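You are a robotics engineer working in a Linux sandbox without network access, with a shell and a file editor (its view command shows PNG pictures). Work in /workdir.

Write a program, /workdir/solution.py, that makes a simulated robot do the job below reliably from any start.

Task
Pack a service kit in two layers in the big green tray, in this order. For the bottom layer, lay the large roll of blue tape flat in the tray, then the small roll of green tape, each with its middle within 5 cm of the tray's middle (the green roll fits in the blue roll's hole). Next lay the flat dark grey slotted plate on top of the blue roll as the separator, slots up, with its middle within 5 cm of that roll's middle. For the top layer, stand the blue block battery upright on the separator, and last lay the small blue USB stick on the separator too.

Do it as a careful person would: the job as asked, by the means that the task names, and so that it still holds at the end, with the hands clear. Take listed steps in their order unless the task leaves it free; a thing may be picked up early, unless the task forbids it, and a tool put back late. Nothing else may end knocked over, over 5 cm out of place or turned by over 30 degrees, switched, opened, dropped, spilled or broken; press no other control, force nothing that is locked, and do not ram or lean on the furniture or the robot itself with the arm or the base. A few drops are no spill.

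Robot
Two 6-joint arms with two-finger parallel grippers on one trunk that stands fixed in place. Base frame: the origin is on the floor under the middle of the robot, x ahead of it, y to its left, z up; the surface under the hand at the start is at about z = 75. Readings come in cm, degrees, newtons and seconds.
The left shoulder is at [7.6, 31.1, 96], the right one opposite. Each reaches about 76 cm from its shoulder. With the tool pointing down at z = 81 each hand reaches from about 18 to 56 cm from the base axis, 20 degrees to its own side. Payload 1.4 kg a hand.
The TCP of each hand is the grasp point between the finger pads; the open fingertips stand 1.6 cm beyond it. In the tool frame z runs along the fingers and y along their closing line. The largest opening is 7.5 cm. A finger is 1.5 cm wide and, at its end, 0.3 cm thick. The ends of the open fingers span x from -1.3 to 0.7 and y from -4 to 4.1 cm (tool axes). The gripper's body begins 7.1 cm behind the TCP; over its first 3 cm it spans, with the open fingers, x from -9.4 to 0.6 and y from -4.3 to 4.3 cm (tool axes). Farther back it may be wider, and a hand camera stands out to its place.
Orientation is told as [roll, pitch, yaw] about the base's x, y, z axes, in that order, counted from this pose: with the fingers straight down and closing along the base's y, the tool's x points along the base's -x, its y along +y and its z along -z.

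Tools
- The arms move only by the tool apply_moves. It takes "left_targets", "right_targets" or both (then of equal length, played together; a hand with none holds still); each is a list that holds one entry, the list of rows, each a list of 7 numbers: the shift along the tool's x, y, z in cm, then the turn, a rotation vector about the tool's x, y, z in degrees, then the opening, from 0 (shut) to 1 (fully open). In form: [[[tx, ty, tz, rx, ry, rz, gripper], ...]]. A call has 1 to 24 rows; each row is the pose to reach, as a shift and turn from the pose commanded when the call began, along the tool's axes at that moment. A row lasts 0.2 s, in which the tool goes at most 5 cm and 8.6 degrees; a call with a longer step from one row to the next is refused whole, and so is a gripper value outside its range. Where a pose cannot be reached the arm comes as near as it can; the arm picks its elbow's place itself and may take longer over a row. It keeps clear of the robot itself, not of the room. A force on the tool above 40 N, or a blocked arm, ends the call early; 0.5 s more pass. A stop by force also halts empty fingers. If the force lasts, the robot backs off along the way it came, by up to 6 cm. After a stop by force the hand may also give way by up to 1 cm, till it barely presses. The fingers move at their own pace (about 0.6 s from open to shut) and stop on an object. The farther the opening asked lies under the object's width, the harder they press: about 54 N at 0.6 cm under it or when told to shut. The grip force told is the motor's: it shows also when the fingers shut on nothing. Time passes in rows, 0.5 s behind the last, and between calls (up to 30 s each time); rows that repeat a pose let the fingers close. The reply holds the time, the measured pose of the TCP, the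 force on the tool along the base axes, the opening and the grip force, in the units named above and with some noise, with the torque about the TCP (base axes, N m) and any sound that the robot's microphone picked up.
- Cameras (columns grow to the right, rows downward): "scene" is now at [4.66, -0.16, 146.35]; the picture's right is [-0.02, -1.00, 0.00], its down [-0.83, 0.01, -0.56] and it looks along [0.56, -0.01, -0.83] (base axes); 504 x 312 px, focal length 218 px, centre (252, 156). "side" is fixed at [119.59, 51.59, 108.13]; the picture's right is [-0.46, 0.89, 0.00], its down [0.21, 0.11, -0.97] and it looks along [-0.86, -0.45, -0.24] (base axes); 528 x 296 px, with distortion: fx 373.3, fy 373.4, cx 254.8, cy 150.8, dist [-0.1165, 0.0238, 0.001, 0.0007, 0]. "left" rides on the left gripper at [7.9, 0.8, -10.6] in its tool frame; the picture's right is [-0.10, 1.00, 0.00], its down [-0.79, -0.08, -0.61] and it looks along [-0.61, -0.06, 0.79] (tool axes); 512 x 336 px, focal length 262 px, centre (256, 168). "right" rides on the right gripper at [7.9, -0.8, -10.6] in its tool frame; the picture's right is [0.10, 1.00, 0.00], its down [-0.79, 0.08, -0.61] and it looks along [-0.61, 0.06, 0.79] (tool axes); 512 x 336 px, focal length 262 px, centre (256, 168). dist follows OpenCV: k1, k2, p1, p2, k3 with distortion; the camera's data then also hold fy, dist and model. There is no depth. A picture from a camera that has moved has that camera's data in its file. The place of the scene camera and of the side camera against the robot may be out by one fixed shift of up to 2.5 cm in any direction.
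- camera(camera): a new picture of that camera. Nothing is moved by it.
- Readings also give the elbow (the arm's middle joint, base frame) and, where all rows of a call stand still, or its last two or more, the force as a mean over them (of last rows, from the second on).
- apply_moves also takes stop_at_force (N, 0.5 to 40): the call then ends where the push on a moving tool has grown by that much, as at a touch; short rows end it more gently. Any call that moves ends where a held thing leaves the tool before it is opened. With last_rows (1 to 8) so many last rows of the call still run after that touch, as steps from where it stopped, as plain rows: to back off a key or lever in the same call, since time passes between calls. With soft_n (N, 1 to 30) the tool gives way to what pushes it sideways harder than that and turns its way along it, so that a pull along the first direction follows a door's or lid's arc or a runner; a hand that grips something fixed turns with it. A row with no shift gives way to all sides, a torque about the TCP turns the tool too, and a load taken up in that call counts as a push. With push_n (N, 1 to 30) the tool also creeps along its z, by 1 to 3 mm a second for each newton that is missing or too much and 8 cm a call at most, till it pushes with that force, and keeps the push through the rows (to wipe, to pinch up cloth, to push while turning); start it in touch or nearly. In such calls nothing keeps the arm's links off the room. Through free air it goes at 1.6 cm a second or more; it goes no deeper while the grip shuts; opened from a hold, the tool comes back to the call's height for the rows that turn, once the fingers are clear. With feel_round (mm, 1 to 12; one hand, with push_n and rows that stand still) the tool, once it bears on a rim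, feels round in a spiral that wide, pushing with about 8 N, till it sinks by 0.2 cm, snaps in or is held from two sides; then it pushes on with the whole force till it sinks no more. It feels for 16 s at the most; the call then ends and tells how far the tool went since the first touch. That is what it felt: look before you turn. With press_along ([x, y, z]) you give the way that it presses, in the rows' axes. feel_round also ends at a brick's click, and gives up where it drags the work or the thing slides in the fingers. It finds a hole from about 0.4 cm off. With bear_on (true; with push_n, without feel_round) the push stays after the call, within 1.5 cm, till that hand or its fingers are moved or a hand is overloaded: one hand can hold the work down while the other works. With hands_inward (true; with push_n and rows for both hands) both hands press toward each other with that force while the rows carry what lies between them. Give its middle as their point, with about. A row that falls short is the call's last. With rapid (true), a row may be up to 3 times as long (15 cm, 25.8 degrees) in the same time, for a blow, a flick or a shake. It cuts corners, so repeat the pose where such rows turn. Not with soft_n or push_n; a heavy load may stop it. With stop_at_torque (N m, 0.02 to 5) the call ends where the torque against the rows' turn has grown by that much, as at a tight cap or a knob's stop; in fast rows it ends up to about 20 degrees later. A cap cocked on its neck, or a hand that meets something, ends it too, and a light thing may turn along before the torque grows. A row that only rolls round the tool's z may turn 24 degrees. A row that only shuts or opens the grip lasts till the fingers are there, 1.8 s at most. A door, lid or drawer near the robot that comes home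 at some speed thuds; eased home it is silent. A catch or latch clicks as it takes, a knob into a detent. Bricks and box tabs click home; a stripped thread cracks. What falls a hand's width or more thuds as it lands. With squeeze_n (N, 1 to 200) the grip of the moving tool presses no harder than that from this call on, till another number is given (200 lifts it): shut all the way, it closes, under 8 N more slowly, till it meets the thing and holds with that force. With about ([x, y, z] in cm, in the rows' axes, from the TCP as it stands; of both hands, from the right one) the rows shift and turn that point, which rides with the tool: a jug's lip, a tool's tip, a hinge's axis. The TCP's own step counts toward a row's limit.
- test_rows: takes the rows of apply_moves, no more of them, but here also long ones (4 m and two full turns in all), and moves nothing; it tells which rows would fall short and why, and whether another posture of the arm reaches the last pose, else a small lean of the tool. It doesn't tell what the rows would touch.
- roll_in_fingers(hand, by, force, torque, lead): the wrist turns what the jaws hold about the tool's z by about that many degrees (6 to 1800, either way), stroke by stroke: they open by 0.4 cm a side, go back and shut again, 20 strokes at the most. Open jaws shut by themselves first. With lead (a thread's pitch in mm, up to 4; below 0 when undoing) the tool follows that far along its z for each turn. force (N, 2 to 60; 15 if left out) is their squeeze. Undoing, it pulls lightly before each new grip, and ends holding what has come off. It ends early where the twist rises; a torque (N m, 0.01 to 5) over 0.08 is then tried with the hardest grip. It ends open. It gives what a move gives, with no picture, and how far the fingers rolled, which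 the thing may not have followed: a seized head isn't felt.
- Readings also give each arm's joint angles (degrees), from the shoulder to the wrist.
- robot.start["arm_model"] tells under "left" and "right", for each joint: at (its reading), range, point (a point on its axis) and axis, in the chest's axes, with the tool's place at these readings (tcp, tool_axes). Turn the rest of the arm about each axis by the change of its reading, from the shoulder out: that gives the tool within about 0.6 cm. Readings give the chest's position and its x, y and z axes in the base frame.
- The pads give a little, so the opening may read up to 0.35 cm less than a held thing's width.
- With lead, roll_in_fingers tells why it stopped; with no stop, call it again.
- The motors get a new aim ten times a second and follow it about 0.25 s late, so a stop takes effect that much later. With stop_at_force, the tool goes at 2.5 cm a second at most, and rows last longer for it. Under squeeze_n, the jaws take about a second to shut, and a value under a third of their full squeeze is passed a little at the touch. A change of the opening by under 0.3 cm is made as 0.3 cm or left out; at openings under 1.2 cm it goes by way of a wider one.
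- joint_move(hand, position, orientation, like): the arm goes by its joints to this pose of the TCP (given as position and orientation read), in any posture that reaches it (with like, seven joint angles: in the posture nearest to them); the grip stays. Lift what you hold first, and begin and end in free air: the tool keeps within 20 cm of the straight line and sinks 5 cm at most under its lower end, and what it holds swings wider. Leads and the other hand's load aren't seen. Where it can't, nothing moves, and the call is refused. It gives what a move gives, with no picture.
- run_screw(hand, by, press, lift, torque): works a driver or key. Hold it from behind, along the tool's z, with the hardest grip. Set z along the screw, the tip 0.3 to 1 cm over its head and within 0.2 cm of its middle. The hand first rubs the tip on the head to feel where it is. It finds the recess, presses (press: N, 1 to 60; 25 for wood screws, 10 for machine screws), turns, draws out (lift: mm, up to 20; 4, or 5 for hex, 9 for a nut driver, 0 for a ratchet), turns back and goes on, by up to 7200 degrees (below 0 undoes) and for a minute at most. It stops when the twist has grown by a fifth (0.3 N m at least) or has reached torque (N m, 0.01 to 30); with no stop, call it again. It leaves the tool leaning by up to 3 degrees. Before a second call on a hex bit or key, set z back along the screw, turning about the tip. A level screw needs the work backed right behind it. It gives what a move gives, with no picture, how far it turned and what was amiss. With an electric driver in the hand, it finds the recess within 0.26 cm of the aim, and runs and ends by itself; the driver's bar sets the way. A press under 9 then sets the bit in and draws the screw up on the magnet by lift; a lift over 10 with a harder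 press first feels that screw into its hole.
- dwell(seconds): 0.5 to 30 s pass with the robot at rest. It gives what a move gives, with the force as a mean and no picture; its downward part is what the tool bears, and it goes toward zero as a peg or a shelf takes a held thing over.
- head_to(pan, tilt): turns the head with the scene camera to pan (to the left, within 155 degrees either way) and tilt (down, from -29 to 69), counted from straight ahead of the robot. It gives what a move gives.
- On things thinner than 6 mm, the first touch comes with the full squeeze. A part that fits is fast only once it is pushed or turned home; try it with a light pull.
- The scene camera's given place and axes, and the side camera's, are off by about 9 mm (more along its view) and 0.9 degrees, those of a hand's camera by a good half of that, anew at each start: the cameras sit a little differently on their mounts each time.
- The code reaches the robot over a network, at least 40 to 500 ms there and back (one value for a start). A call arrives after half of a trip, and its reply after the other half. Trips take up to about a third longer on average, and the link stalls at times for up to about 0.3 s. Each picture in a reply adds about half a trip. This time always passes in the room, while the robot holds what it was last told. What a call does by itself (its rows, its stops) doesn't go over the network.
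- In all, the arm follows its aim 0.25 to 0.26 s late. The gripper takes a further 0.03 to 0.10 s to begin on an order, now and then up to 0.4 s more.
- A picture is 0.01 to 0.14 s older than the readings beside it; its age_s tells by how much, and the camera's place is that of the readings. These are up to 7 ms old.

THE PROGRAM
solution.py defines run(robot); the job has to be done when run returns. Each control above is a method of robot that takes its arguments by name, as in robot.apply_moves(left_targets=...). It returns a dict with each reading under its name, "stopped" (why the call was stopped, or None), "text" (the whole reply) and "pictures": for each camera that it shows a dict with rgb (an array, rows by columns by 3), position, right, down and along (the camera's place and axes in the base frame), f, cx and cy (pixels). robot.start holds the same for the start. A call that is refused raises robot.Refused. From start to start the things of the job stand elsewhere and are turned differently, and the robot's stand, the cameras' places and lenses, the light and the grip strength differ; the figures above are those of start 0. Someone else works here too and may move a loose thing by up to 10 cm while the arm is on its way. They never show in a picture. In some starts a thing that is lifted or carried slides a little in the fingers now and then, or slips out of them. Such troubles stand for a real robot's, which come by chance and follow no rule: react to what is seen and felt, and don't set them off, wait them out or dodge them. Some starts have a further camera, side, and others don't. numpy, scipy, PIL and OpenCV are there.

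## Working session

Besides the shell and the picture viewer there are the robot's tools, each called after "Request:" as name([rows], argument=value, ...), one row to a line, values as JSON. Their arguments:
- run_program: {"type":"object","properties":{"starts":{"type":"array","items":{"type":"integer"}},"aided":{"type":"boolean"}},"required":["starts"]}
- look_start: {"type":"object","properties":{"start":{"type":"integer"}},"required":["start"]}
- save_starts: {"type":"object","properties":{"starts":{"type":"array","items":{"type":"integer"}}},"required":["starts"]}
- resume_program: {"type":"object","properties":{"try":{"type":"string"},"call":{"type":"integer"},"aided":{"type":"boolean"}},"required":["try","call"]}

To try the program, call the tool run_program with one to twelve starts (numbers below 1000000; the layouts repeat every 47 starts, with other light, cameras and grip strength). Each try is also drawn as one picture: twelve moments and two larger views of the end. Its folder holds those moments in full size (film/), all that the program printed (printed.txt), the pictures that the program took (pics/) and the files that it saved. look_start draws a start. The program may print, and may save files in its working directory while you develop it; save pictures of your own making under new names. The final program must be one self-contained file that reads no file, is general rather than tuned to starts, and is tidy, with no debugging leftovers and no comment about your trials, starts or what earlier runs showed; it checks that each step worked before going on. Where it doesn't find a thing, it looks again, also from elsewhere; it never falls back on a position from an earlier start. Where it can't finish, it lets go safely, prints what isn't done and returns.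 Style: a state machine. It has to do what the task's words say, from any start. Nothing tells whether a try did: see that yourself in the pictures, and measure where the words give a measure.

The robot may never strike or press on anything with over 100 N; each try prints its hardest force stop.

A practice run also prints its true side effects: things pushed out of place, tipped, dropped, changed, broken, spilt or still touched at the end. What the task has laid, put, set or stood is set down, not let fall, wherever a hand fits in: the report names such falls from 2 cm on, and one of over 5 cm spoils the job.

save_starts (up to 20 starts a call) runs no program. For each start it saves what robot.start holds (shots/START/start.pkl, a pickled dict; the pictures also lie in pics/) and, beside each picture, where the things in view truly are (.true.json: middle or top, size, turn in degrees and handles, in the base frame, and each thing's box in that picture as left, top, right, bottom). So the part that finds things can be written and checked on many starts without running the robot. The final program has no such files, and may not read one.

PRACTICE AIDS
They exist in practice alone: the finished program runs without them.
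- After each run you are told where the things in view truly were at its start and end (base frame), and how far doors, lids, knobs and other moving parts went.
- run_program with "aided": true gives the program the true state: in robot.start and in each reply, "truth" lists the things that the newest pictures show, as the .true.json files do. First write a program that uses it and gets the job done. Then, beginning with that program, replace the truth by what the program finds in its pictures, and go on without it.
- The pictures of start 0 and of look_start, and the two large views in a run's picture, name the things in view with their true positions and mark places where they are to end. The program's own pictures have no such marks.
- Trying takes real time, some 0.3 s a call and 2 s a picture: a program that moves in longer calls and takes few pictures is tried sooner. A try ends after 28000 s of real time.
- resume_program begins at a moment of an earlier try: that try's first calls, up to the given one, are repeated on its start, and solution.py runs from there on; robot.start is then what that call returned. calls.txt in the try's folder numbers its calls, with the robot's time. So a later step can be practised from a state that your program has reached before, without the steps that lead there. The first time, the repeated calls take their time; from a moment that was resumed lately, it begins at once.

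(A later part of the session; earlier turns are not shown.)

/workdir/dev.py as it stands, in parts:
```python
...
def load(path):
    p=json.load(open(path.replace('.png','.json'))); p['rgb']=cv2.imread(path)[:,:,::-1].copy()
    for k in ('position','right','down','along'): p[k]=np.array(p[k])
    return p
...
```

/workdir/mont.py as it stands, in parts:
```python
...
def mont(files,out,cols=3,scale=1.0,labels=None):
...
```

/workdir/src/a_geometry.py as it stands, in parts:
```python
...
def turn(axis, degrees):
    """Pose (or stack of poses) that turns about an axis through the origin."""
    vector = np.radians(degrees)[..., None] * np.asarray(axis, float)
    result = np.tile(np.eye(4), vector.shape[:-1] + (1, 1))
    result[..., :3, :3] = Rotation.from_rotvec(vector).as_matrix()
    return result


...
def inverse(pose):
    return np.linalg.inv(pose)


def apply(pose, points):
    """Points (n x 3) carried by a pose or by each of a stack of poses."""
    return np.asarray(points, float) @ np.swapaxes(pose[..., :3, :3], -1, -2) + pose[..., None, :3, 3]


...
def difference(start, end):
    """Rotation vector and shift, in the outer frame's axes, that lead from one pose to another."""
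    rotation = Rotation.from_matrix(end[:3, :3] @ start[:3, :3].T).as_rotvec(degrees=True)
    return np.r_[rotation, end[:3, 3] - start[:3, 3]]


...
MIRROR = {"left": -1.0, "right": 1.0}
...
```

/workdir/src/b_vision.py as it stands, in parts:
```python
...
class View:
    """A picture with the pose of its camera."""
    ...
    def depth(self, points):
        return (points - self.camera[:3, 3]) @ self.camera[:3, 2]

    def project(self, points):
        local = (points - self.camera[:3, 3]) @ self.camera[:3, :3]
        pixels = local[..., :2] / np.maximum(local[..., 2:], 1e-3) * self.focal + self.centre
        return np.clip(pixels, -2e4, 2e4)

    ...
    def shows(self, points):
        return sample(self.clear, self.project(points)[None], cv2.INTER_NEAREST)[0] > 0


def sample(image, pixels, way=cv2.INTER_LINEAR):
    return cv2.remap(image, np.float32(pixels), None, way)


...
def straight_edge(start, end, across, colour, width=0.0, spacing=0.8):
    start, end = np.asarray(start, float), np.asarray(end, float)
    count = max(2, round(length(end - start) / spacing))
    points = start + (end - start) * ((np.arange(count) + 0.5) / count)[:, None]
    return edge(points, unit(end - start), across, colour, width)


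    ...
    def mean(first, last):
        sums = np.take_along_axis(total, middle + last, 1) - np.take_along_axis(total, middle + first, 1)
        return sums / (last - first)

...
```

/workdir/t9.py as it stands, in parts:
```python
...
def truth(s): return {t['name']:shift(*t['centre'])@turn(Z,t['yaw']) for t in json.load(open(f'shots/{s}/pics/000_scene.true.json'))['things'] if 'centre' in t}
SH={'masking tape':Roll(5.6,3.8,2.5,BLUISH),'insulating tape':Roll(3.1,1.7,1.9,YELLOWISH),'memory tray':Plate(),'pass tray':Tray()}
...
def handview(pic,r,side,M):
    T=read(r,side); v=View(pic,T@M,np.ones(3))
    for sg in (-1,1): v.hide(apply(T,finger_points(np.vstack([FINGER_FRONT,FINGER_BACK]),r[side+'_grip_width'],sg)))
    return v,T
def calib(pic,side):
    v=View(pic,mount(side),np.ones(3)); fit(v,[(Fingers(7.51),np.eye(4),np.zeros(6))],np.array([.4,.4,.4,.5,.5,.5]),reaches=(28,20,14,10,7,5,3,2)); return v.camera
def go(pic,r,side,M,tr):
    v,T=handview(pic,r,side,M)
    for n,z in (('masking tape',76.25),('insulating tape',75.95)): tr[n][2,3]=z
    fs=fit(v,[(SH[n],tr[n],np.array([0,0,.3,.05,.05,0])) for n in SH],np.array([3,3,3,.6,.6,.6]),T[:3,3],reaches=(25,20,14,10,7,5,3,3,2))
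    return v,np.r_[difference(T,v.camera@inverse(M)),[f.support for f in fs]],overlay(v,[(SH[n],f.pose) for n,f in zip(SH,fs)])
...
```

```bash
cd /workdir && cat solution.py; echo ------; cat t7.py | head -40; echo ------; cat t9.py; echo -----; cat t10.py; echo -----; cat t11.py; cat mont.py; cat t3.py | head -30
```

```text
"""Pack a service kit in two layers in the green tray.

Every thing is found roughly by its colour and then measured by fitting its edges in a hand
camera's picture. A planner picks the grip and the way by the arm's reach and by what stands
around. A state machine takes each thing through find, inspect, grasp, carry, set down and verify.
Lengths are in cm and angles in degrees; a pose is a 4 x 4 matrix.
"""
from dataclasses import dataclass, field
from itertools import product

import cv2
import numpy as np
from scipy.spatial.transform import Rotation

# ------------------------------------------------------------------------------------ geometry

X, Y, Z = np.eye(3)
BENCH = 75.0
DOWN = np.diag([-1.0, 1.0, -1.0, 1.0])


def turn(axis, degrees):
    """Pose (or stack of poses) that turns about an axis through the origin."""
    vector = np.radians(degrees)[..., None] * np.asarray(axis, float)
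    result = np.tile(np.eye(4), vector.shape[:-1] + (1, 1))
    result[..., :3, :3] = Rotation.from_rotvec(vector).as_matrix()
    return result


def shift(x=0.0, y=0.0, z=0.0):
    """Pose (or stack of poses) that only shifts."""
    vector = np.stack(np.broadcast_arrays(x, y, z), -1)
    result = np.tile(np.eye(4), vector.shape[:-1] + (1, 1))
    result[..., :3, 3] = vector
    return result


def inverse(pose):
    return np.linalg.inv(pose)


def apply(pose, points):
    """Points (n x 3) carried by a pose or by each of a stack of poses."""
    return np.asarray(points, float) @ np.swapaxes(pose[..., :3, :3], -1, -2) + pose[..., None, :3, 3]


def nudge(change, pivot):
    """Pose that turns by change[:3] (a rotation vector) about a pivot, then shifts by change[3:]."""
    return shift(*(pivot + change[3:])) @ turn(change[:3], 1.0) @ shift(*-pivot)


def difference(start, end):
    """Rotation vector and shift, in the outer frame's axes, that lead from one pose to another."""
    rotation = Rotation.from_matrix(end[:3, :3] @ start[:3, :3].T).as_rotvec(degrees=True)
    return np.r_[rotation, end[:3, 3] - start[:3, 3]]


def length(vectors):
    return np.linalg.norm(vectors, axis=-1)


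def unit(vectors):
    return vectors / np.maximum(length(vectors), 1e-9)[..., None]


def bearing(vectors):
    return np.degrees(np.arctan2(vectors[..., 1], vectors[..., 0]))


def wrap(degrees, period=360.0):
    return (degrees + period / 2) % period - period / 2


def tilt(pose):
    """Angle between the pose's z and the vertical."""
    return np.degrees(np.arccos(np.clip(pose[..., 2, 2], -1, 1)))


def apart(first, second):
    """Level distance between two poses."""
    return length(first[..., :2, 3] - second[..., :2, 3])


def hand_pose(heading, lean):
    """Tool orientation with a level closing line whose fingers lean from down towards a heading."""
    return turn(Z, heading) @ turn(-Y, lean) @ DOWN


# ---------------------------------------------------------------------------------- kinematics

MIRROR = {"left": -1.0, "right": 1.0}
ARM_BASE = {"left": np.array([6.0, 30.0, 96.0]), "right": np.array([6.0, -30.0, 96.0])}
JOINT_RANGE = np.array([[-148, 173], [-88, 118], [2, 175], [-88, 88], [2, 178], [-118, 118]])
SHOULDER_OFFSET, UPPER_ARM, FOREARM, ELBOW_OFFSET = 2.0, 26.4, 25.22, 13.76
WRIST_LINK, HAND_LINK, FINGER_OFFSET = 7.39, 16.64, 4.4


def joints_for(side, tools):
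    """Joint angles for tool poses, and the reach that is left over (below 0: out of reach)."""
    mirror = MIRROR[side]
    x, y, z, place = (tools[..., :3, k] for k in range(4))
    wrist = place - HAND_LINK * z - FINGER_OFFSET * x - ARM_BASE[side]
    outward = unit(wrist * [1, 1, 0])
    pitch = np.arctan2((z * outward).sum(-1), z[..., 2]) % (2 * np.pi)
    far = (wrist * outward).sum(-1) - SHOULDER_OFFSET - WRIST_LINK * np.sin(pitch)
    high = wrist[..., 2] - WRIST_LINK * np.cos(pitch)
    cosine = (far ** 2 + high ** 2 - UPPER_ARM ** 2 - FOREARM ** 2) / (2 * UPPER_ARM * FOREARM)
    bend = np.arccos(np.clip(cosine, -1, 1))
    shoulder = np.arctan2(far, high) - np.arctan2(FOREARM * np.sin(bend), UPPER_ARM + FOREARM * np.cos(bend))
    elbow = bend + np.radians(ELBOW_OFFSET)
    hinge = np.sin(pitch)[..., None] * Z - np.cos(pitch)[..., None] * outward
    sideways = np.arcsin(np.clip((z * np.cross(Z, outward)).sum(-1), -1, 1))
    roll = np.arctan2((hinge * y).sum(-1), -(hinge * x).sum(-1))
    angles = [mirror * np.radians(bearing(wrist)), shoulder, elbow, pitch - shoulder - elbow,
              np.pi / 2 - mirror * sideways, mirror * roll]
    return np.degrees(np.stack(angles, -1)), UPPER_ARM + FOREARM - np.hypot(far, high)


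def tool_at(side, joints):
    """Tool poses for joint angles."""
    mirror = MIRROR[side]
    base, shoulder, elbow, pitch, sideways, roll = np.moveaxis(joints, -1, 0)
    return (shift(*ARM_BASE[side]) @ turn(Z, mirror * base) @ shift(x=SHOULDER_OFFSET)
            @ turn(Y, shoulder) @ shift(z=UPPER_ARM) @ turn(Y, elbow - ELBOW_OFFSET) @ shift(z=FOREARM)
            @ turn(Y, pitch + ELBOW_OFFSET) @ shift(z=WRIST_LINK) @ turn(X, mirror * (sideways - 90))
            @ turn(Z, mirror * roll) @ shift(FINGER_OFFSET, 0, HAND_LINK))


def slack(side, tools):
    """Roughly how far (cm) tool poses lie inside what the arm can reach."""
    joints, reach = joints_for(side, tools)
    to_limit = np.minimum(joints - JOINT_RANGE[:, 0], JOINT_RANGE[:, 1] - joints).min(-1)
    return np.minimum(reach, to_limit / 4)

import pickle
np.set_printoptions(precision=2,suppress=True,linewidth=200)
def read(r,side):
    T=shift(*r[side+'_position']); T[:3,:3]=Rotation.from_euler('xyz',r[side+'_orientation'],degrees=True).as_matrix(); return T@DOWN
class Xp:
    def __init__(s, robot):
        s.robot=robot; s.r=robot.start; s.log=[]
    def path(s,side,Ts,g=1,hold=1,**kw):
        ref=read(s.r,side)
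        Ts=list(Ts)+[Ts[-1]]*hold
        while Ts:
            ch,Ts=Ts[:24],Ts[24:]
            rows=[]
            for T in ch:
                d=difference(np.eye(4),inverse(ref)@T); rows.append([*map(float,d[3:]),*map(float,d[:3]),g])
            s.r=s.robot.apply_moves(**{side+'_targets':[rows]},**kw); ref=ch[-1]
        print(side,s.r['time'],ref[:3,3],'err',difference(ref,read(s.r,side)),s.r[side+'_wrist_force'],s.r['stopped'],[(k,v) for k,v in s.r.items() if k not in s.robot.start and 'allow' not in k])
    def move(s,side,T,**kw):
        if slack(side,T)<0: print('unreachable',T[:3,3]); return False
        q0=joints_for(side,read(s.r,side))[0]; q1=joints_for(side,T)[0]
        for n in range(1,80):
            Ts=tool_at(side,np.linspace(q0,q1,n+1)); D=np.array([difference(a,b) for a,b in zip(Ts,Ts[1:])])
            if length(D[:,:3]).max()<8 and length(D[:,3:]).max()<4: break
        s.path(side,Ts[1:],**kw); return True
    def pic(s,cam,tag=''):
        r=s.robot.camera(camera=cam); s.log.append((cam,tag,r['pictures'][cam],{k:v for k,v in s.r.items() if k not in('pictures','left','right','scene','side')})); return r
    def look(s,side,c,dh,lean,up,tag):
        for ln in range(lean,56,5):
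            h=bearing(c-ARM_BASE[side])+dh; R=hand_pose(h,float(ln))
            ray=R[:3,:3]@unit(np.array([-.45,0,.89])); cam=c-ray*up/-ray[2]
            T=shift(*(cam-R[:3,:3]@[7.9,0,-10.6]))@R
            T[2,3]=max(T[2,3],85.5)
            if slack(side,T)>.4:
                s.move(side,shift(z=3)@T); s.move(side,T); s.pic(side,tag); s.move(side,shift(z=3)@T); return
def run(robot):
    x=Xp(robot)
    tr={t['name']:np.array(t['centre']) for t in robot.start['truth'] if 'centre' in t}
    park={s:shift(26,-42*MIRROR[s],100)@hand_pose(-25*MIRROR[s],0.) for s in MIRROR}
    for s in MIRROR: x.move(s,park[s])
    x.r=robot.head_to(pan=0,tilt=54); x.pic('scene')
    x.look('left',tr['pass tray'],0,-5,34,'tray')
    x.look('left',tr['masking tape'],0,10,22,'blue')
    x.look('left',tr['insulating tape'],60,0,22,'green')
    x.move('left',park['left'])
    x.look('right',tr['pass tray'],0,-5,34,'tray')
    x.look('right',tr['memory tray'],85,15,21,'plate')
    x.look('right',tr['memory tray'],-60,0,21,'plate')
    x.look('right',tr['block battery'],0,0,24,'battery')
    x.look('right',tr['block battery'],40,20,17,'battery')
    x.look('right',tr['usb stick'],0,20,18,'usb')
    x.look('right',tr['pass tray']+[14,5,0],0,25,20,'tray')
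    pickle.dump(x.log,open('log.pkl','wb'))
------
exec(open('src/a_geometry.py').read()); exec(open('src/b_vision.py').read())
import pickle
np.set_printoptions(precision=2,suppress=True,linewidth=200)
def read(r,side):
    T=shift(*r[side+'_position']); T[:3,:3]=Rotation.from_euler('xyz',r[side+'_orientation'],degrees=True).as_matrix(); return T@DOWN
def mount(side): return shift(7.95,-.79*MIRROR[side],-10.63)@turn(Z,90-5.6*MIRROR[side])@turn(X,-37.75)
if __name__=='__main__':
    for side in MIRROR:
        T=shift(45,10,85)@hand_pose(40.,25.)@turn(X,10.); print(abs(tool_at(side,joints_for(side,T)[0])-T).max())
    D=[pickle.load(open(f'shots/{s}/start.pkl','rb')) for s in range(36)]
    for side in MIRROR:
        R=[];O=[]
        for d in D:
            v=View(d['pictures'][side],mount(side),np.ones(3)); F=Fingers(7.51)
            f=fit(v,[(F,np.eye(4),np.zeros(6))],np.array([.4,.4,.4,.5,.5,.5]),reaches=(28,20,14,10,7,5,3,2))[0]
            R.append(np.r_[difference(mount(side),v.camera),f.support])
            _,_,o,fo=match_edges(v,F.edges(0,1),np.eye(4),4); O.append(np.where(fo,o,np.nan))
        R=np.array(R); print(side,R.mean(0),R.std(0),np.sort(R[:,-1])[:6]); print(np.round(np.nanmedian(O,0),1))
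------
from t7 import *
exec(open('src/c_shapes.py').read())
import json
from mont import mont
def truth(s): return {t['name']:shift(*t['centre'])@turn(Z,t['yaw']) for t in json.load(open(f'shots/{s}/pics/000_scene.true.json'))['things'] if 'centre' in t}
SH={'masking tape':Roll(5.6,3.8,2.5,BLUISH),'insulating tape':Roll(3.1,1.7,1.9,YELLOWISH),'memory tray':Plate(),'pass tray':Tray()}
def overlay(v,pairs,S=1.25):
    im=cv2.resize(np.clip(v.rgb,0,255).astype(np.uint8)[:,:,::-1],None,fx=S,fy=S,interpolation=cv2.INTER_CUBIC)
    for sh,T in pairs:
        E=sh.edges((inverse(T)@v.camera)[:3,3],True); P,_,o,f=match_edges(v,E,T,2)
        for u,oo,ff in zip(v.project(P),o,f): cv2.circle(im,tuple((((u+.5)*S-.5)*16).astype(int)),12,(0,255,255) if ff and abs(oo)<1.3 else (0,0,255),-1,cv2.LINE_AA,4)
    return im
def handview(pic,r,side,M):
    T=read(r,side); v=View(pic,T@M,np.ones(3))
    for sg in (-1,1): v.hide(apply(T,finger_points(np.vstack([FINGER_FRONT,FINGER_BACK]),r[side+'_grip_width'],sg)))
    return v,T
def calib(pic,side):
    v=View(pic,mount(side),np.ones(3)); fit(v,[(Fingers(7.51),np.eye(4),np.zeros(6))],np.array([.4,.4,.4,.5,.5,.5]),reaches=(28,20,14,10,7,5,3,2)); return v.camera
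def go(pic,r,side,M,tr):
    v,T=handview(pic,r,side,M)
    for n,z in (('masking tape',76.25),('insulating tape',75.95)): tr[n][2,3]=z
    fs=fit(v,[(SH[n],tr[n],np.array([0,0,.3,.05,.05,0])) for n in SH],np.array([3,3,3,.6,.6,.6]),T[:3,3],reaches=(25,20,14,10,7,5,3,3,2))
    return v,np.r_[difference(T,v.camera@inverse(M)),[f.support for f in fs]],overlay(v,[(SH[n],f.pose) for n,f in zip(SH,fs)])
if __name__=='__main__':
    ims=[]
    D=[pickle.load(open(f'shots/{s}/start.pkl','rb')) for s in range(36)]
    for side in MIRROR:
        R=[]
        for s,d in enumerate(D):
            v,e,im=go(d['pictures'][side],d,side,calib(d['pictures'][side],side),truth(s)); R.append(e)
            if s in(1,4,5): ims.append(im)
        R=np.array(R); print(side); print(R[:12]); print(np.median(R,0),R.std(0))
    for cam,r,st in pickle.load(open('runs/003_start0/log.pkl','rb')):
        if cam in MIRROR:
            v,e,im=go(r['pictures'][cam],st,cam,calib(D[0]['pictures'][cam],cam),truth(0)); print(cam,e,st[cam+'_joint angles'])
            if st['time'] in (12.2,37.3,42.8): ims.append(im)
    mont(ims,'v/a.png',3)
-----
from t9 import *
class Tray2(Tray):
    o=np.array([20.45,15.45]); zo=3.5; i=np.array([19.6,14.6]); zi=3.5
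    def edges(self,eye,fine):
        P=[]
        for k,ax in ((0,X),(1,Y)):
            ot=(Y,X)[k]
            for sg in(-1,1):
                c=ax*sg*self.o[k]+Z*self.zo; h=ot*(self.o[1-k]-1.5)
                P.append(straight_edge(c-h,c+h,-sg*ax,GREENISH,spacing=1.2))
                if sg*eye[k]<self.i[k]-4:
                    c=ax*sg*self.i[k]+Z*self.zi
                    P.append(straight_edge(c-h,c+h,sg*ax,BRIGHT,spacing=1.2))
        return np.vstack(P)
SH['pass tray']=Tray2()
def jac(side,T):
    q=joints_for(side,T)[0]; T0=tool_at(side,q); return np.array([difference(T0,t) for t in tool_at(side,q+.1*np.eye(6))]).T*10
if __name__=='__main__':
  A=[];B=[];ims=[]
  for s in (1,3,4,5,6,7,11,22):
    d=pickle.load(open(f'shots/{s}/start.pkl','rb')); M={k:calib(d['pictures'][k],k) for k in MIRROR}
    log=pickle.load(open(f'runs/004_start{s}/log.pkl','rb'))
    for side in MIRROR:
        J=[];Es=[]
        for cam,tag,pic,st in log+[(side,'start',d['pictures'][side],d)]:
            if cam!=side or tag in('battery','usb'): continue
            tr=truth(s); v,e,im=go(pic,st,cam,M[cam],tr); J.append(jac(side,read(st,side))); Es.append(e[:6])
            if s==5: print('  ',cam,tag,e)
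            if tag=='tray':
                E=SH['pass tray'].edges((inverse(tr['pass tray'])@v.camera)[:3,3],1)
                if s in (3,6): ims.append(im)
        J=np.array(J);Es=np.array(Es); w=np.array([.3,.3,.5,.1,.1,.1]); x=np.linalg.lstsq((J/w[:,None]).reshape(-1,6),(Es/w).ravel(),rcond=None)[0]
        print(s,side,'dq',x,'rms before',np.sqrt((Es**2).mean(0)),'after',np.sqrt(((Es-J@x)**2).mean(0)))
  mont(ims,'v/a.png',3)
-----
from t10 import *
from scipy.optimize import least_squares
views=[]
def tr_(s):
    tr=truth(s); tr['masking tape'][2,3]=76.25; tr['insulating tape'][2,3]=75.95; return tr
for s in range(36):
    d=pickle.load(open(f'shots/{s}/start.pkl','rb'))
    for side in MIRROR:
        M=calib(d['pictures'][side],side); v,T=handview(d['pictures'][side],d,side,M); views.append((s,v,T,['pass tray']+(['memory tray'] if side=='right' else ['masking tape','insulating tape'])))
t=SH['pass tray']
def setp(p):
    t.o=np.array([20,15])+p[0]; t.zo=3.5+p[1]; t.i=np.array([20,15])+p[2]; t.zi=3.5+p[3]
    SH['masking tape'].radius=5.6+p[4]; SH['masking tape'].hole=3.8+p[5]; SH['insulating tape'].radius=3.1+p[6]; SH['insulating tape'].hole=1.7+p[7]
    SH['memory tray'].half=np.array([6+p[8],11.25+p[8],.5]); SH['memory tray'].pitch=3.5+p[9]; SH['memory tray'].base=-.2+p[10]
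p=np.array([.45,0,-.4,0]+[0]*7)
for it in range(3):
    H=np.eye(len(p))*1.; g=np.zeros(len(p))
    for s,v,T,names in views:
        setp(p); tr=tr_(s)
        fs=fit(v,[(SH[n],tr[n],np.array([0,0,.3,.03,.03,0])) for n in names],np.array([3,3,3,.6,.6,.6]),T[:3,3],reaches=(25,20,14,10,7,5,3,3,2) if it==0 else (3,2))
        if fs[0].support<.8: continue
        rows=[];os_=[]
        for k,(n,f) in enumerate(zip(names,fs)):
            if f.support<.8: continue
            eye=(inverse(f.pose)@v.camera)[:3,3]; setp(p); E=SH[n].edges(eye,1); P,S,o,fo=match_edges(v,E,f.pose,2)
            W=apply(f.pose,E[:,:3]); ix=[np.argmin(length(W-q)) for q in P]; D=[]
            for j in range(len(p)):
                setp(p+1e-4*np.eye(len(p))[j]); D.append((((SH[n].edges(eye,1)[:,:3]-E[:,:3])@f.pose[:3,:3].T)[ix]*S).sum(1)*1e4)
            yaw=np.zeros((len(P),3)); yaw[:,k]=np.radians(np.cross(P-f.pose[:3,3],S))[:,2]
            rows.append(np.c_[np.array(D).T,np.radians(np.cross(P-T[:3,3],S)),S,yaw][fo]); os_.append(o[fo])
        A=np.vstack(rows); o=np.concatenate(os_); w=1/(1+o**2); N=(A.T*w)@A+np.diag([0]*len(p)+[.1]*3+[2]*3+[11]*3); b=(A.T*w)@o; m=len(p)
        K=N[:m,m:]@np.linalg.inv(N[m:,m:]); H+=N[:m,:m]-K@N[m:,:m]; g+=b[:m]-K@b[m:]
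    p=p+np.linalg.solve(H,g); print(p,np.sqrt(np.diag(np.linalg.inv(H))))
setp(p); print(np.round(p,3).tolist())
allx=[]
for s in (1,3,4,5,6,7,11,22):
    d=pickle.load(open(f'shots/{s}/start.pkl','rb')); M={k:calib(d['pictures'][k],k) for k in MIRROR}
    log=pickle.load(open(f'runs/004_start{s}/log.pkl','rb'))[:-1]
    for side in MIRROR:
        J=[];Es=[]
        for cam,tag,pic,st in log+[(side,'start',d['pictures'][side],d)]:
            if cam!=side or tag in('battery','usb','tray'): continue
            v,e,im=go(pic,st,cam,M[cam],truth(s))
            if max(e[6:])<.9: continue
            j=jac(side,read(st,side)); j0=jac(side,shift(42,-30*MIRROR[side],85)@DOWN); j[3:]-=j0[3:]
            J.append(np.c_[j,np.eye(6)[:,3:]]); Es.append(e[:6])
        J=np.array(J);Es=np.array(Es); w=np.array([.3,.3,.5,.1,.1,.1]); x=np.linalg.lstsq(np.vstack([(J/w[:,None]).reshape(-1,9),np.diag([1,1,1,.3,.3,.3,1,1,1])]),np.r_[(Es/w).ravel(),np.zeros(9)],rcond=None)[0]; allx.append(x)
        print(s,side,'dq',x,'after',np.sqrt(((Es-J@x)**2).mean(0)))
print(np.std(allx,0))
import cv2,sys,numpy as np
def mont(files,out,cols=3,scale=1.0,labels=None):
    ims=[]
    for i,f in enumerate(files):
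        im=cv2.imread(f) if isinstance(f,str) else f.copy()
        if im is None: im=np.zeros((10,10,3),np.uint8)
        im=cv2.resize(im,None,fx=scale,fy=scale,interpolation=cv2.INTER_CUBIC)
        lab=labels[i] if labels else (f[-32:] if isinstance(f,str) else str(i))
        cv2.putText(im,lab,(3,12),0,0.45,(0,0,255),1)
        ims.append(im)
    h=max(i.shape[0] for i in ims);w=max(i.shape[1] for i in ims)
    rows=(len(ims)+cols-1)//cols
    M=np.zeros((rows*h,cols*w,3),np.uint8)
    for k,im in enumerate(ims): M[k//cols*h:k//cols*h+im.shape[0],k%cols*w:k%cols*w+im.shape[1]]=im
    cv2.imwrite(out,M)
if __name__=='__main__':
    mont(sys.argv[4:],sys.argv[1],int(sys.argv[2]),float(sys.argv[3]))
from dev import *
P='runs/003_start0/pics/'
def grid(im,x0,y0,S,st=20):
    for x in range((x0//st+1)*st,x0+int(im.shape[1]/S),st): cv2.line(im,(int((x-x0)*S),0),(int((x-x0)*S),8),(0,255,255),1); cv2.putText(im,str(x),(int((x-x0)*S)-10,20),0,.35,(0,255,255),1)
    for y in range((y0//st+1)*st,y0+int(im.shape[0]/S),st): cv2.line(im,(0,int((y-y0)*S)),(8,int((y-y0)*S)),(0,255,255),1); cv2.putText(im,str(y),(10,int((y-y0)*S)+4),0,.35,(0,255,255),1)
    return im
def crop(f,x0,x1,y0,y1,S,g=.7):
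    a=cv2.imread(f)[y0:y1,x0:x1]; a=(255*(a/255.)**g).astype(np.uint8)
    return grid(cv2.resize(a,None,fx=S,fy=S,interpolation=cv2.INTER_CUBIC),x0,y0,S)
if __name__=='__main__':
    a=crop(P+'016_right.png',40,512,0,220,3.4)
    b=[crop(P+'026_right.png',215,295,50,140,5),crop(P+'033_right.png',215,305,10,100,5),crop(P+'016_right.png',400,485,190,280,5)]
    b=np.hstack(b); M=np.zeros((a.shape[0]+b.shape[0],a.shape[1],3),np.uint8); M[:a.shape[0]]=a; M[a.shape[0]:,:b.shape[1]]=b
    cv2.imwrite('v/a.png',M)
```

```bash
cd /workdir && sed -i 's/count = max(2, round(length(end - start) \/ spacing))/count = max(2, int(length(end - start) \/ spacing + 0.3))/' src/b_vision.py && time python3 t11.py
```

```text
[ 0.39  0.01 -0.3  -0.11 -0.03 -0.01 -0.03  0.01  0.03  0.   -0.11] [0.01 0.02 0.02 0.03 0.01 0.01 0.01 0.   0.01 0.   0.02]
[ 0.36  0.01 -0.31 -0.13 -0.03 -0.01 -0.03  0.01  0.03  0.   -0.12] [0.01 0.02 0.02 0.03 0.01 0.01 0.01 0.   0.01 0.   0.02]
[ 0.35  0.01 -0.31 -0.13 -0.03 -0.01 -0.03  0.01  0.04  0.   -0.12] [0.01 0.02 0.02 0.03 0.01 0.01 0.01 0.   0.01 0.   0.02]
[0.351, 0.008, -0.313, -0.133, -0.029, -0.008, -0.033, 0.013, 0.036, 0.001, -0.122]
1 left dq [-0.21  0.53 -0.69 -4.47  0.21 -0.71  0.01  0.14 -0.03] after [0.12 0.21 0.14 0.02 0.01 0.04]
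1 right dq [ 0.11 -0.49  0.21  2.35  1.1  -0.6   0.01 -0.06  0.04] after [0.48 0.2  0.11 0.03 0.06 0.03]
3 left dq [ 0.16  0.1   0.02  0.54  0.38  0.11 -0.08  0.03 -0.05] after [0.43 0.23 0.07 0.02 0.05 0.05]
3 right dq [ 0.21  0.08  0.69  0.04 -1.22  2.64 -0.09  0.02  0.07] after [0.33 0.36 0.35 0.05 0.08 0.03]
4 left dq [-0.03 -0.52  0.56 -0.95 -0.62 -2.51 -0.06  0.07 -0.23] after [0.16 0.11 0.16 0.04 0.02 0.07]
4 right dq [-0.45  0.35  0.52  1.52 -1.71 -5.25 -0.04 -0.12 -0.03] after [0.29 0.11 0.13 0.   0.03 0.09]
5 left dq [-0.37 -0.21  0.13 -1.13 -2.9   1.72 -0.09  0.   -0.12] after [0.07 0.24 0.05 0.03 0.08 0.05]
5 right dq [-0.02 -0.26  0.56  3.82 -0.44 -0.42 -0.06 -0.06  0.15] after [0.23 0.13 0.05 0.01 0.03 0.01]
6 left dq [-0.06 -0.23 -0.01 -0.64 -0.47  0.17 -0.03 -0.01 -0.08] after [0.19 0.28 0.09 0.03 0.05 0.02]
6 right dq [-0.09 -0.06 -0.15 -2.17  0.15  0.66  0.07 -0.04  0.12] after [0.15 0.05 0.04 0.   0.01 0.01]
7 left dq [ 0.81 -0.21  0.23  2.77  1.34  2.76 -0.03  0.04  0.01] after [0.22 0.24 0.15 0.02 0.06 0.01]
7 right dq [-0.13 -0.35  0.26  0.31  0.22  0.57  0.1  -0.07  0.1 ] after [0.01 0.04 0.25 0.01 0.03 0.01]
11 left dq [ 0.31 -0.18  0.89  3.38 -0.19 -2.81 -0.14  0.12 -0.02] after [0.26 0.33 0.09 0.09 0.12 0.01]
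11 right dq [ 0.08 -0.14 -0.15 -1.68 -0.83 -0.93 -0.01  0.01  0.04] after [0.01 0.01 0.02 0.   0.   0.  ]
22 left dq [ 0.06 -0.54 -2.52  2.3  -0.09  1.15  0.63 -0.15 -0.12] after [1.05 1.89 0.46 0.25 0.18 0.14]
22 right dq [ 0.6   0.17 -0.12 -0.18  0.74 -3.07 -0.02 -0.04  0.02] after [0.39 0.17 0.09 0.01 0.   0.05]
[0.31 0.3  0.76 2.17 1.03 2.09 0.17 0.08 0.1 ]
real	0m12.058s
user	0m12.083s
sys	0m0.159s
```

View /workdir/start0/pics/000_scene.png

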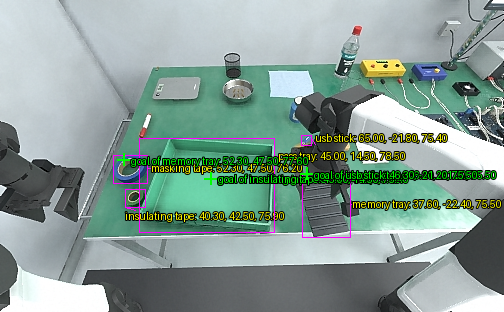

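```bash
cd /workdir && ls runs/004_start5/pics && python3 mont.py v/a.png 4 0.9 runs/004_start5/pics/*.png
```

```text
000_left.json
000_left.png
000_right.json
000_right.png
000_scene.json
000_scene.png
000_side.json
000_side.png
005_scene.json
005_scene.png
007_left.json
007_left.png
011_left.json
011_left.png
016_left.json
016_left.png
021_right.json
021_right.png
024_right.json
024_right.png
030_right.json
030_right.png
035_right.json
035_right.png
039_right.json
039_right.png
044_right.json
044_right.png
048_right.json
048_right.png
```

View /workdir/v/a.png

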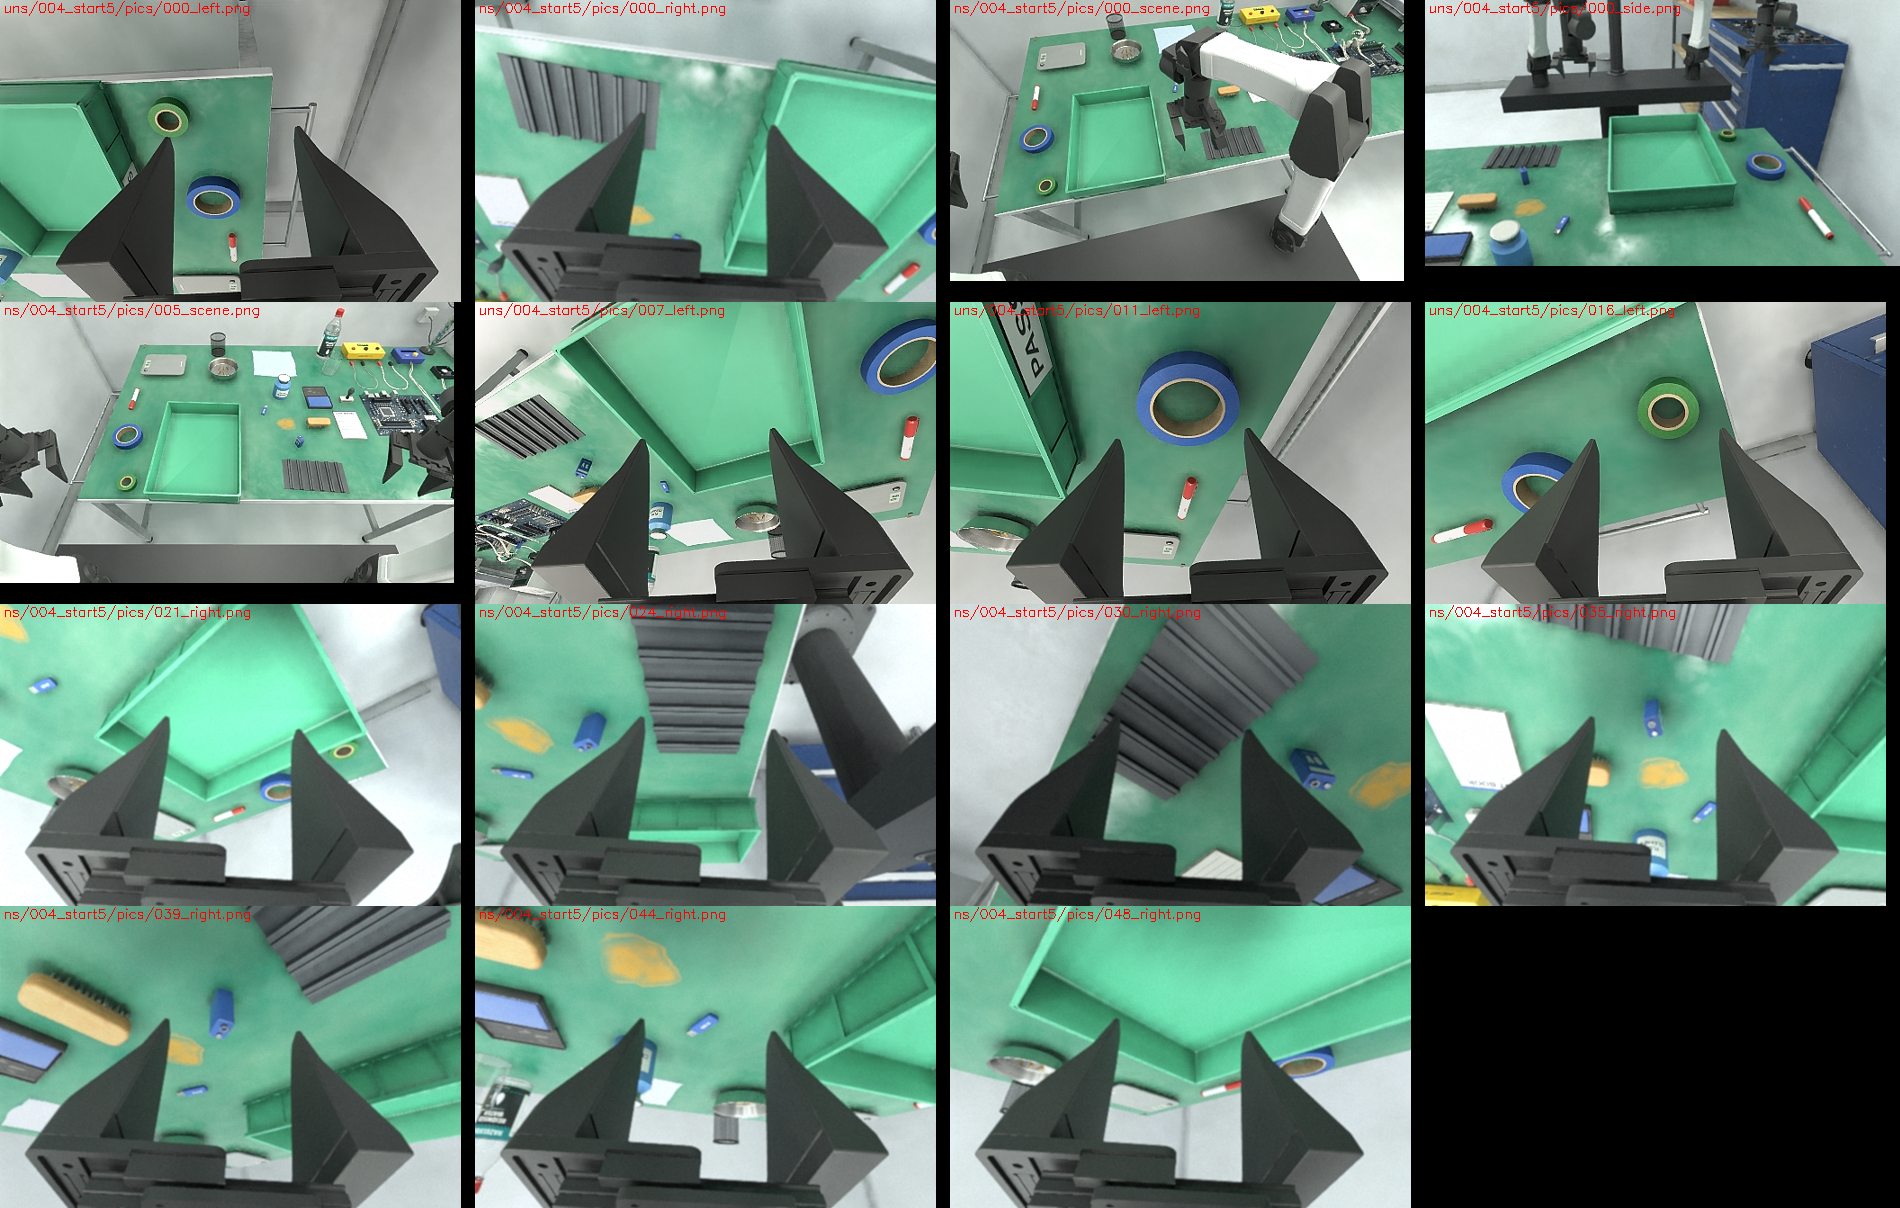

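```bash
cd /workdir && cat > t12.py <<'EOF'
from t10 import *
t=SH['pass tray']; t.o=np.array([20.35,15.35]); t.i=np.array([19.65,14.65]); t.zi=3.42
ring=lambda r,z: turn(Z,np.arange(0.,360,30))[:,:3,0]*r+Z*z
G=lambda a,b,z: np.array([[x,y,z] for x in np.linspace(-a,a,5) for y in np.linspace(-b,b,7)])
PT={'masking tape':ring(4.9,1.25),'insulating tape':ring(2.6,.95),'memory tray':G(5,10,0),'pass tray':G(12,9,-3.1),'block battery':G(.4,.3,0),'usb stick':G(.8,.3,.4)}
R={}; crops=[]
def note(k,n,v,P):
    ok=v.shows(P)&(v.depth(P)>2)
    if ok.mean()<.7: return
    c=np.median(sample(v.rgb,v.project(P[ok])[None])[0],0)+8
    R.setdefault((k,n),[]).append([np.log(c[0]/c[1]),np.log(c[2]/c[1]),c[1]-8])
for s in (1,3,4,5,6,7,11,22):
    d=pickle.load(open(f'shots/{s}/start.pkl','rb')); M={k:calib(d['pictures'][k],k) for k in MIRROR}
    for cam,tag,pic,st in pickle.load(open(f'runs/004_start{s}/log.pkl','rb'))[:-1]:
        tr=truth(s)
        if cam=='scene':
            C=np.eye(4); C[:3]=np.array([pic[k] for k in('right','down','along','position')]).T
            v=View(pic,C,np.ones(3)); fs=fit(v,[(SH[n],tr[n],np.array([0,0,.3,.05,.05,0])) for n in SH],np.array([1,1,1,2,2,2]),reaches=(16,14,10,7,5,3,3,2))
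            print(s,difference(C,v.camera),[round(f.support,2) for f in fs])
            for n in PT: note('scene',n,v,apply(tr[n],PT[n]))
            note('scene','bench',v,apply(tr['pass tray'],G(2,2,-3.5))+[5,-28,0])
        elif tag in('blue','green','plate'):
            v,e,im=go(pic,st,cam,M[cam],tr)
            for n in PT: note('hand',n,v,apply(tr[n],PT[n]))
            note('hand','finger',v,apply(v.camera@inverse(M[cam]),[[-2,3.75,-3],[-2,-3.75,-3],[-1,3.75,-3],[-1,-3.75,-3]]))
        elif tag in('battery','usb'):
            v,T=handview(pic,st,cam,M[cam]); u=v.project(tr['usb stick' if tag=='usb' else 'block battery'][:3,3]).astype(int)
            a=np.pad(pic['rgb'],((60,60),(60,60),(0,0)))[u[1]+60-42:u[1]+60+42,u[0]+60-36:u[0]+60+36,::-1]; crops.append(np.ascontiguousarray(a))
for k in sorted(R): a=np.array(R[k]); print(k,len(a),np.percentile(a,5,0),np.median(a,0),np.percentile(a,95,0))
mont(crops,'v/a.png',8,3.2)
EOF
python3 t12.py
```

```text
1 [-0.16  0.44 -0.28 -0.17 -0.26  1.56] [np.float64(0.98), np.float64(0.98), np.float64(0.85), np.float64(1.0)]
3 [-0.56  1.59  0.81  1.02  1.86  1.89] [np.float64(1.0), np.float64(1.0), np.float64(0.83), np.float64(1.0)]
4 [ 0.2   0.36 -0.71 -2.03  0.26  1.6 ] [np.float64(1.0), np.float64(1.0), np.float64(0.97), np.float64(1.0)]
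5 [-0.48  0.64  0.03  0.19  0.85  0.4 ] [np.float64(1.0), np.float64(0.8), np.float64(1.0), np.float64(1.0)]
6 [-0.91  0.97  0.9  -2.06  1.65 -0.49] [np.float64(0.94), np.float64(0.81), np.float64(0.82), np.float64(1.0)]
7 [-0.3   0.2   0.41 -2.55 -0.26  0.77] [np.float64(1.0), np.float64(0.97), np.float64(0.93), np.float64(1.0)]
11 [-0.51 -0.57  0.54  1.38  0.17  1.06] [np.float64(1.0), np.float64(0.79), np.float64(0.98), np.float64(1.0)]
22 [ 0.74 -0.31  0.15 -0.11  1.92  1.33] [np.float64(1.0), np.float64(0.97), np.float64(1.0), np.float64(1.0)]
('hand', 'block battery') 6 [-0.54 -0.06 63.53] [-0.41  0.3  88.03] [ -0.31   0.43 144.89]
('hand', 'insulating tape') 14 [ -0.65  -0.55 100.72] [ -0.61  -0.45 168.99] [ -0.35  -0.12 215.35]
('hand', 'masking tape') 13 [-0.5  -0.22 66.75] [ -0.39   0.45 120.18] [ -0.07   0.53 215.62]
('hand', 'memory tray') 16 [-0.09 -0.03 77.04] [-0.04  0.02 91.65] [  0.03   0.07 113.84]
('hand', 'pass tray') 7 [ -0.7   -0.28 154.95] [ -0.62  -0.22 185.77] [ -0.52  -0.19 221.87]
('hand', 'usb stick') 7 [ -0.46  -0.04 104.16] [ -0.31   0.33 142.36] [ -0.09   0.41 178.4 ]
('scene', 'bench') 8 [ -0.55  -0.2  153.23] [ -0.5   -0.17 167.09] [ -0.44  -0.07 186.54]
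('scene', 'block battery') 8 [-0.67 -0.13 65.83] [ -0.31   0.24 105.03] [ -0.18   0.47 152.02]
('scene', 'insulating tape') 8 [ -0.51  -0.52 115.74] [ -0.48  -0.47 142.23] [ -0.44  -0.35 159.9 ]
('scene', 'masking tape') 8 [-0.39  0.41 96.8 ] [ -0.35   0.45 112.47] [ -0.32   0.53 122.12]
('scene', 'memory tray') 8 [-0.08 -0.01 91.96] [ -0.04   0.01 103.22] [  0.     0.12 110.99]
('scene', 'pass tray') 8 [ -0.65  -0.25 190.91] [ -0.56  -0.21 206.58] [ -0.47  -0.12 220.81]
('scene', 'usb stick') 8 [ -0.33   0.18 120.23] [ -0.21   0.3  147.99] [ -0.14   0.39 178.03]
```

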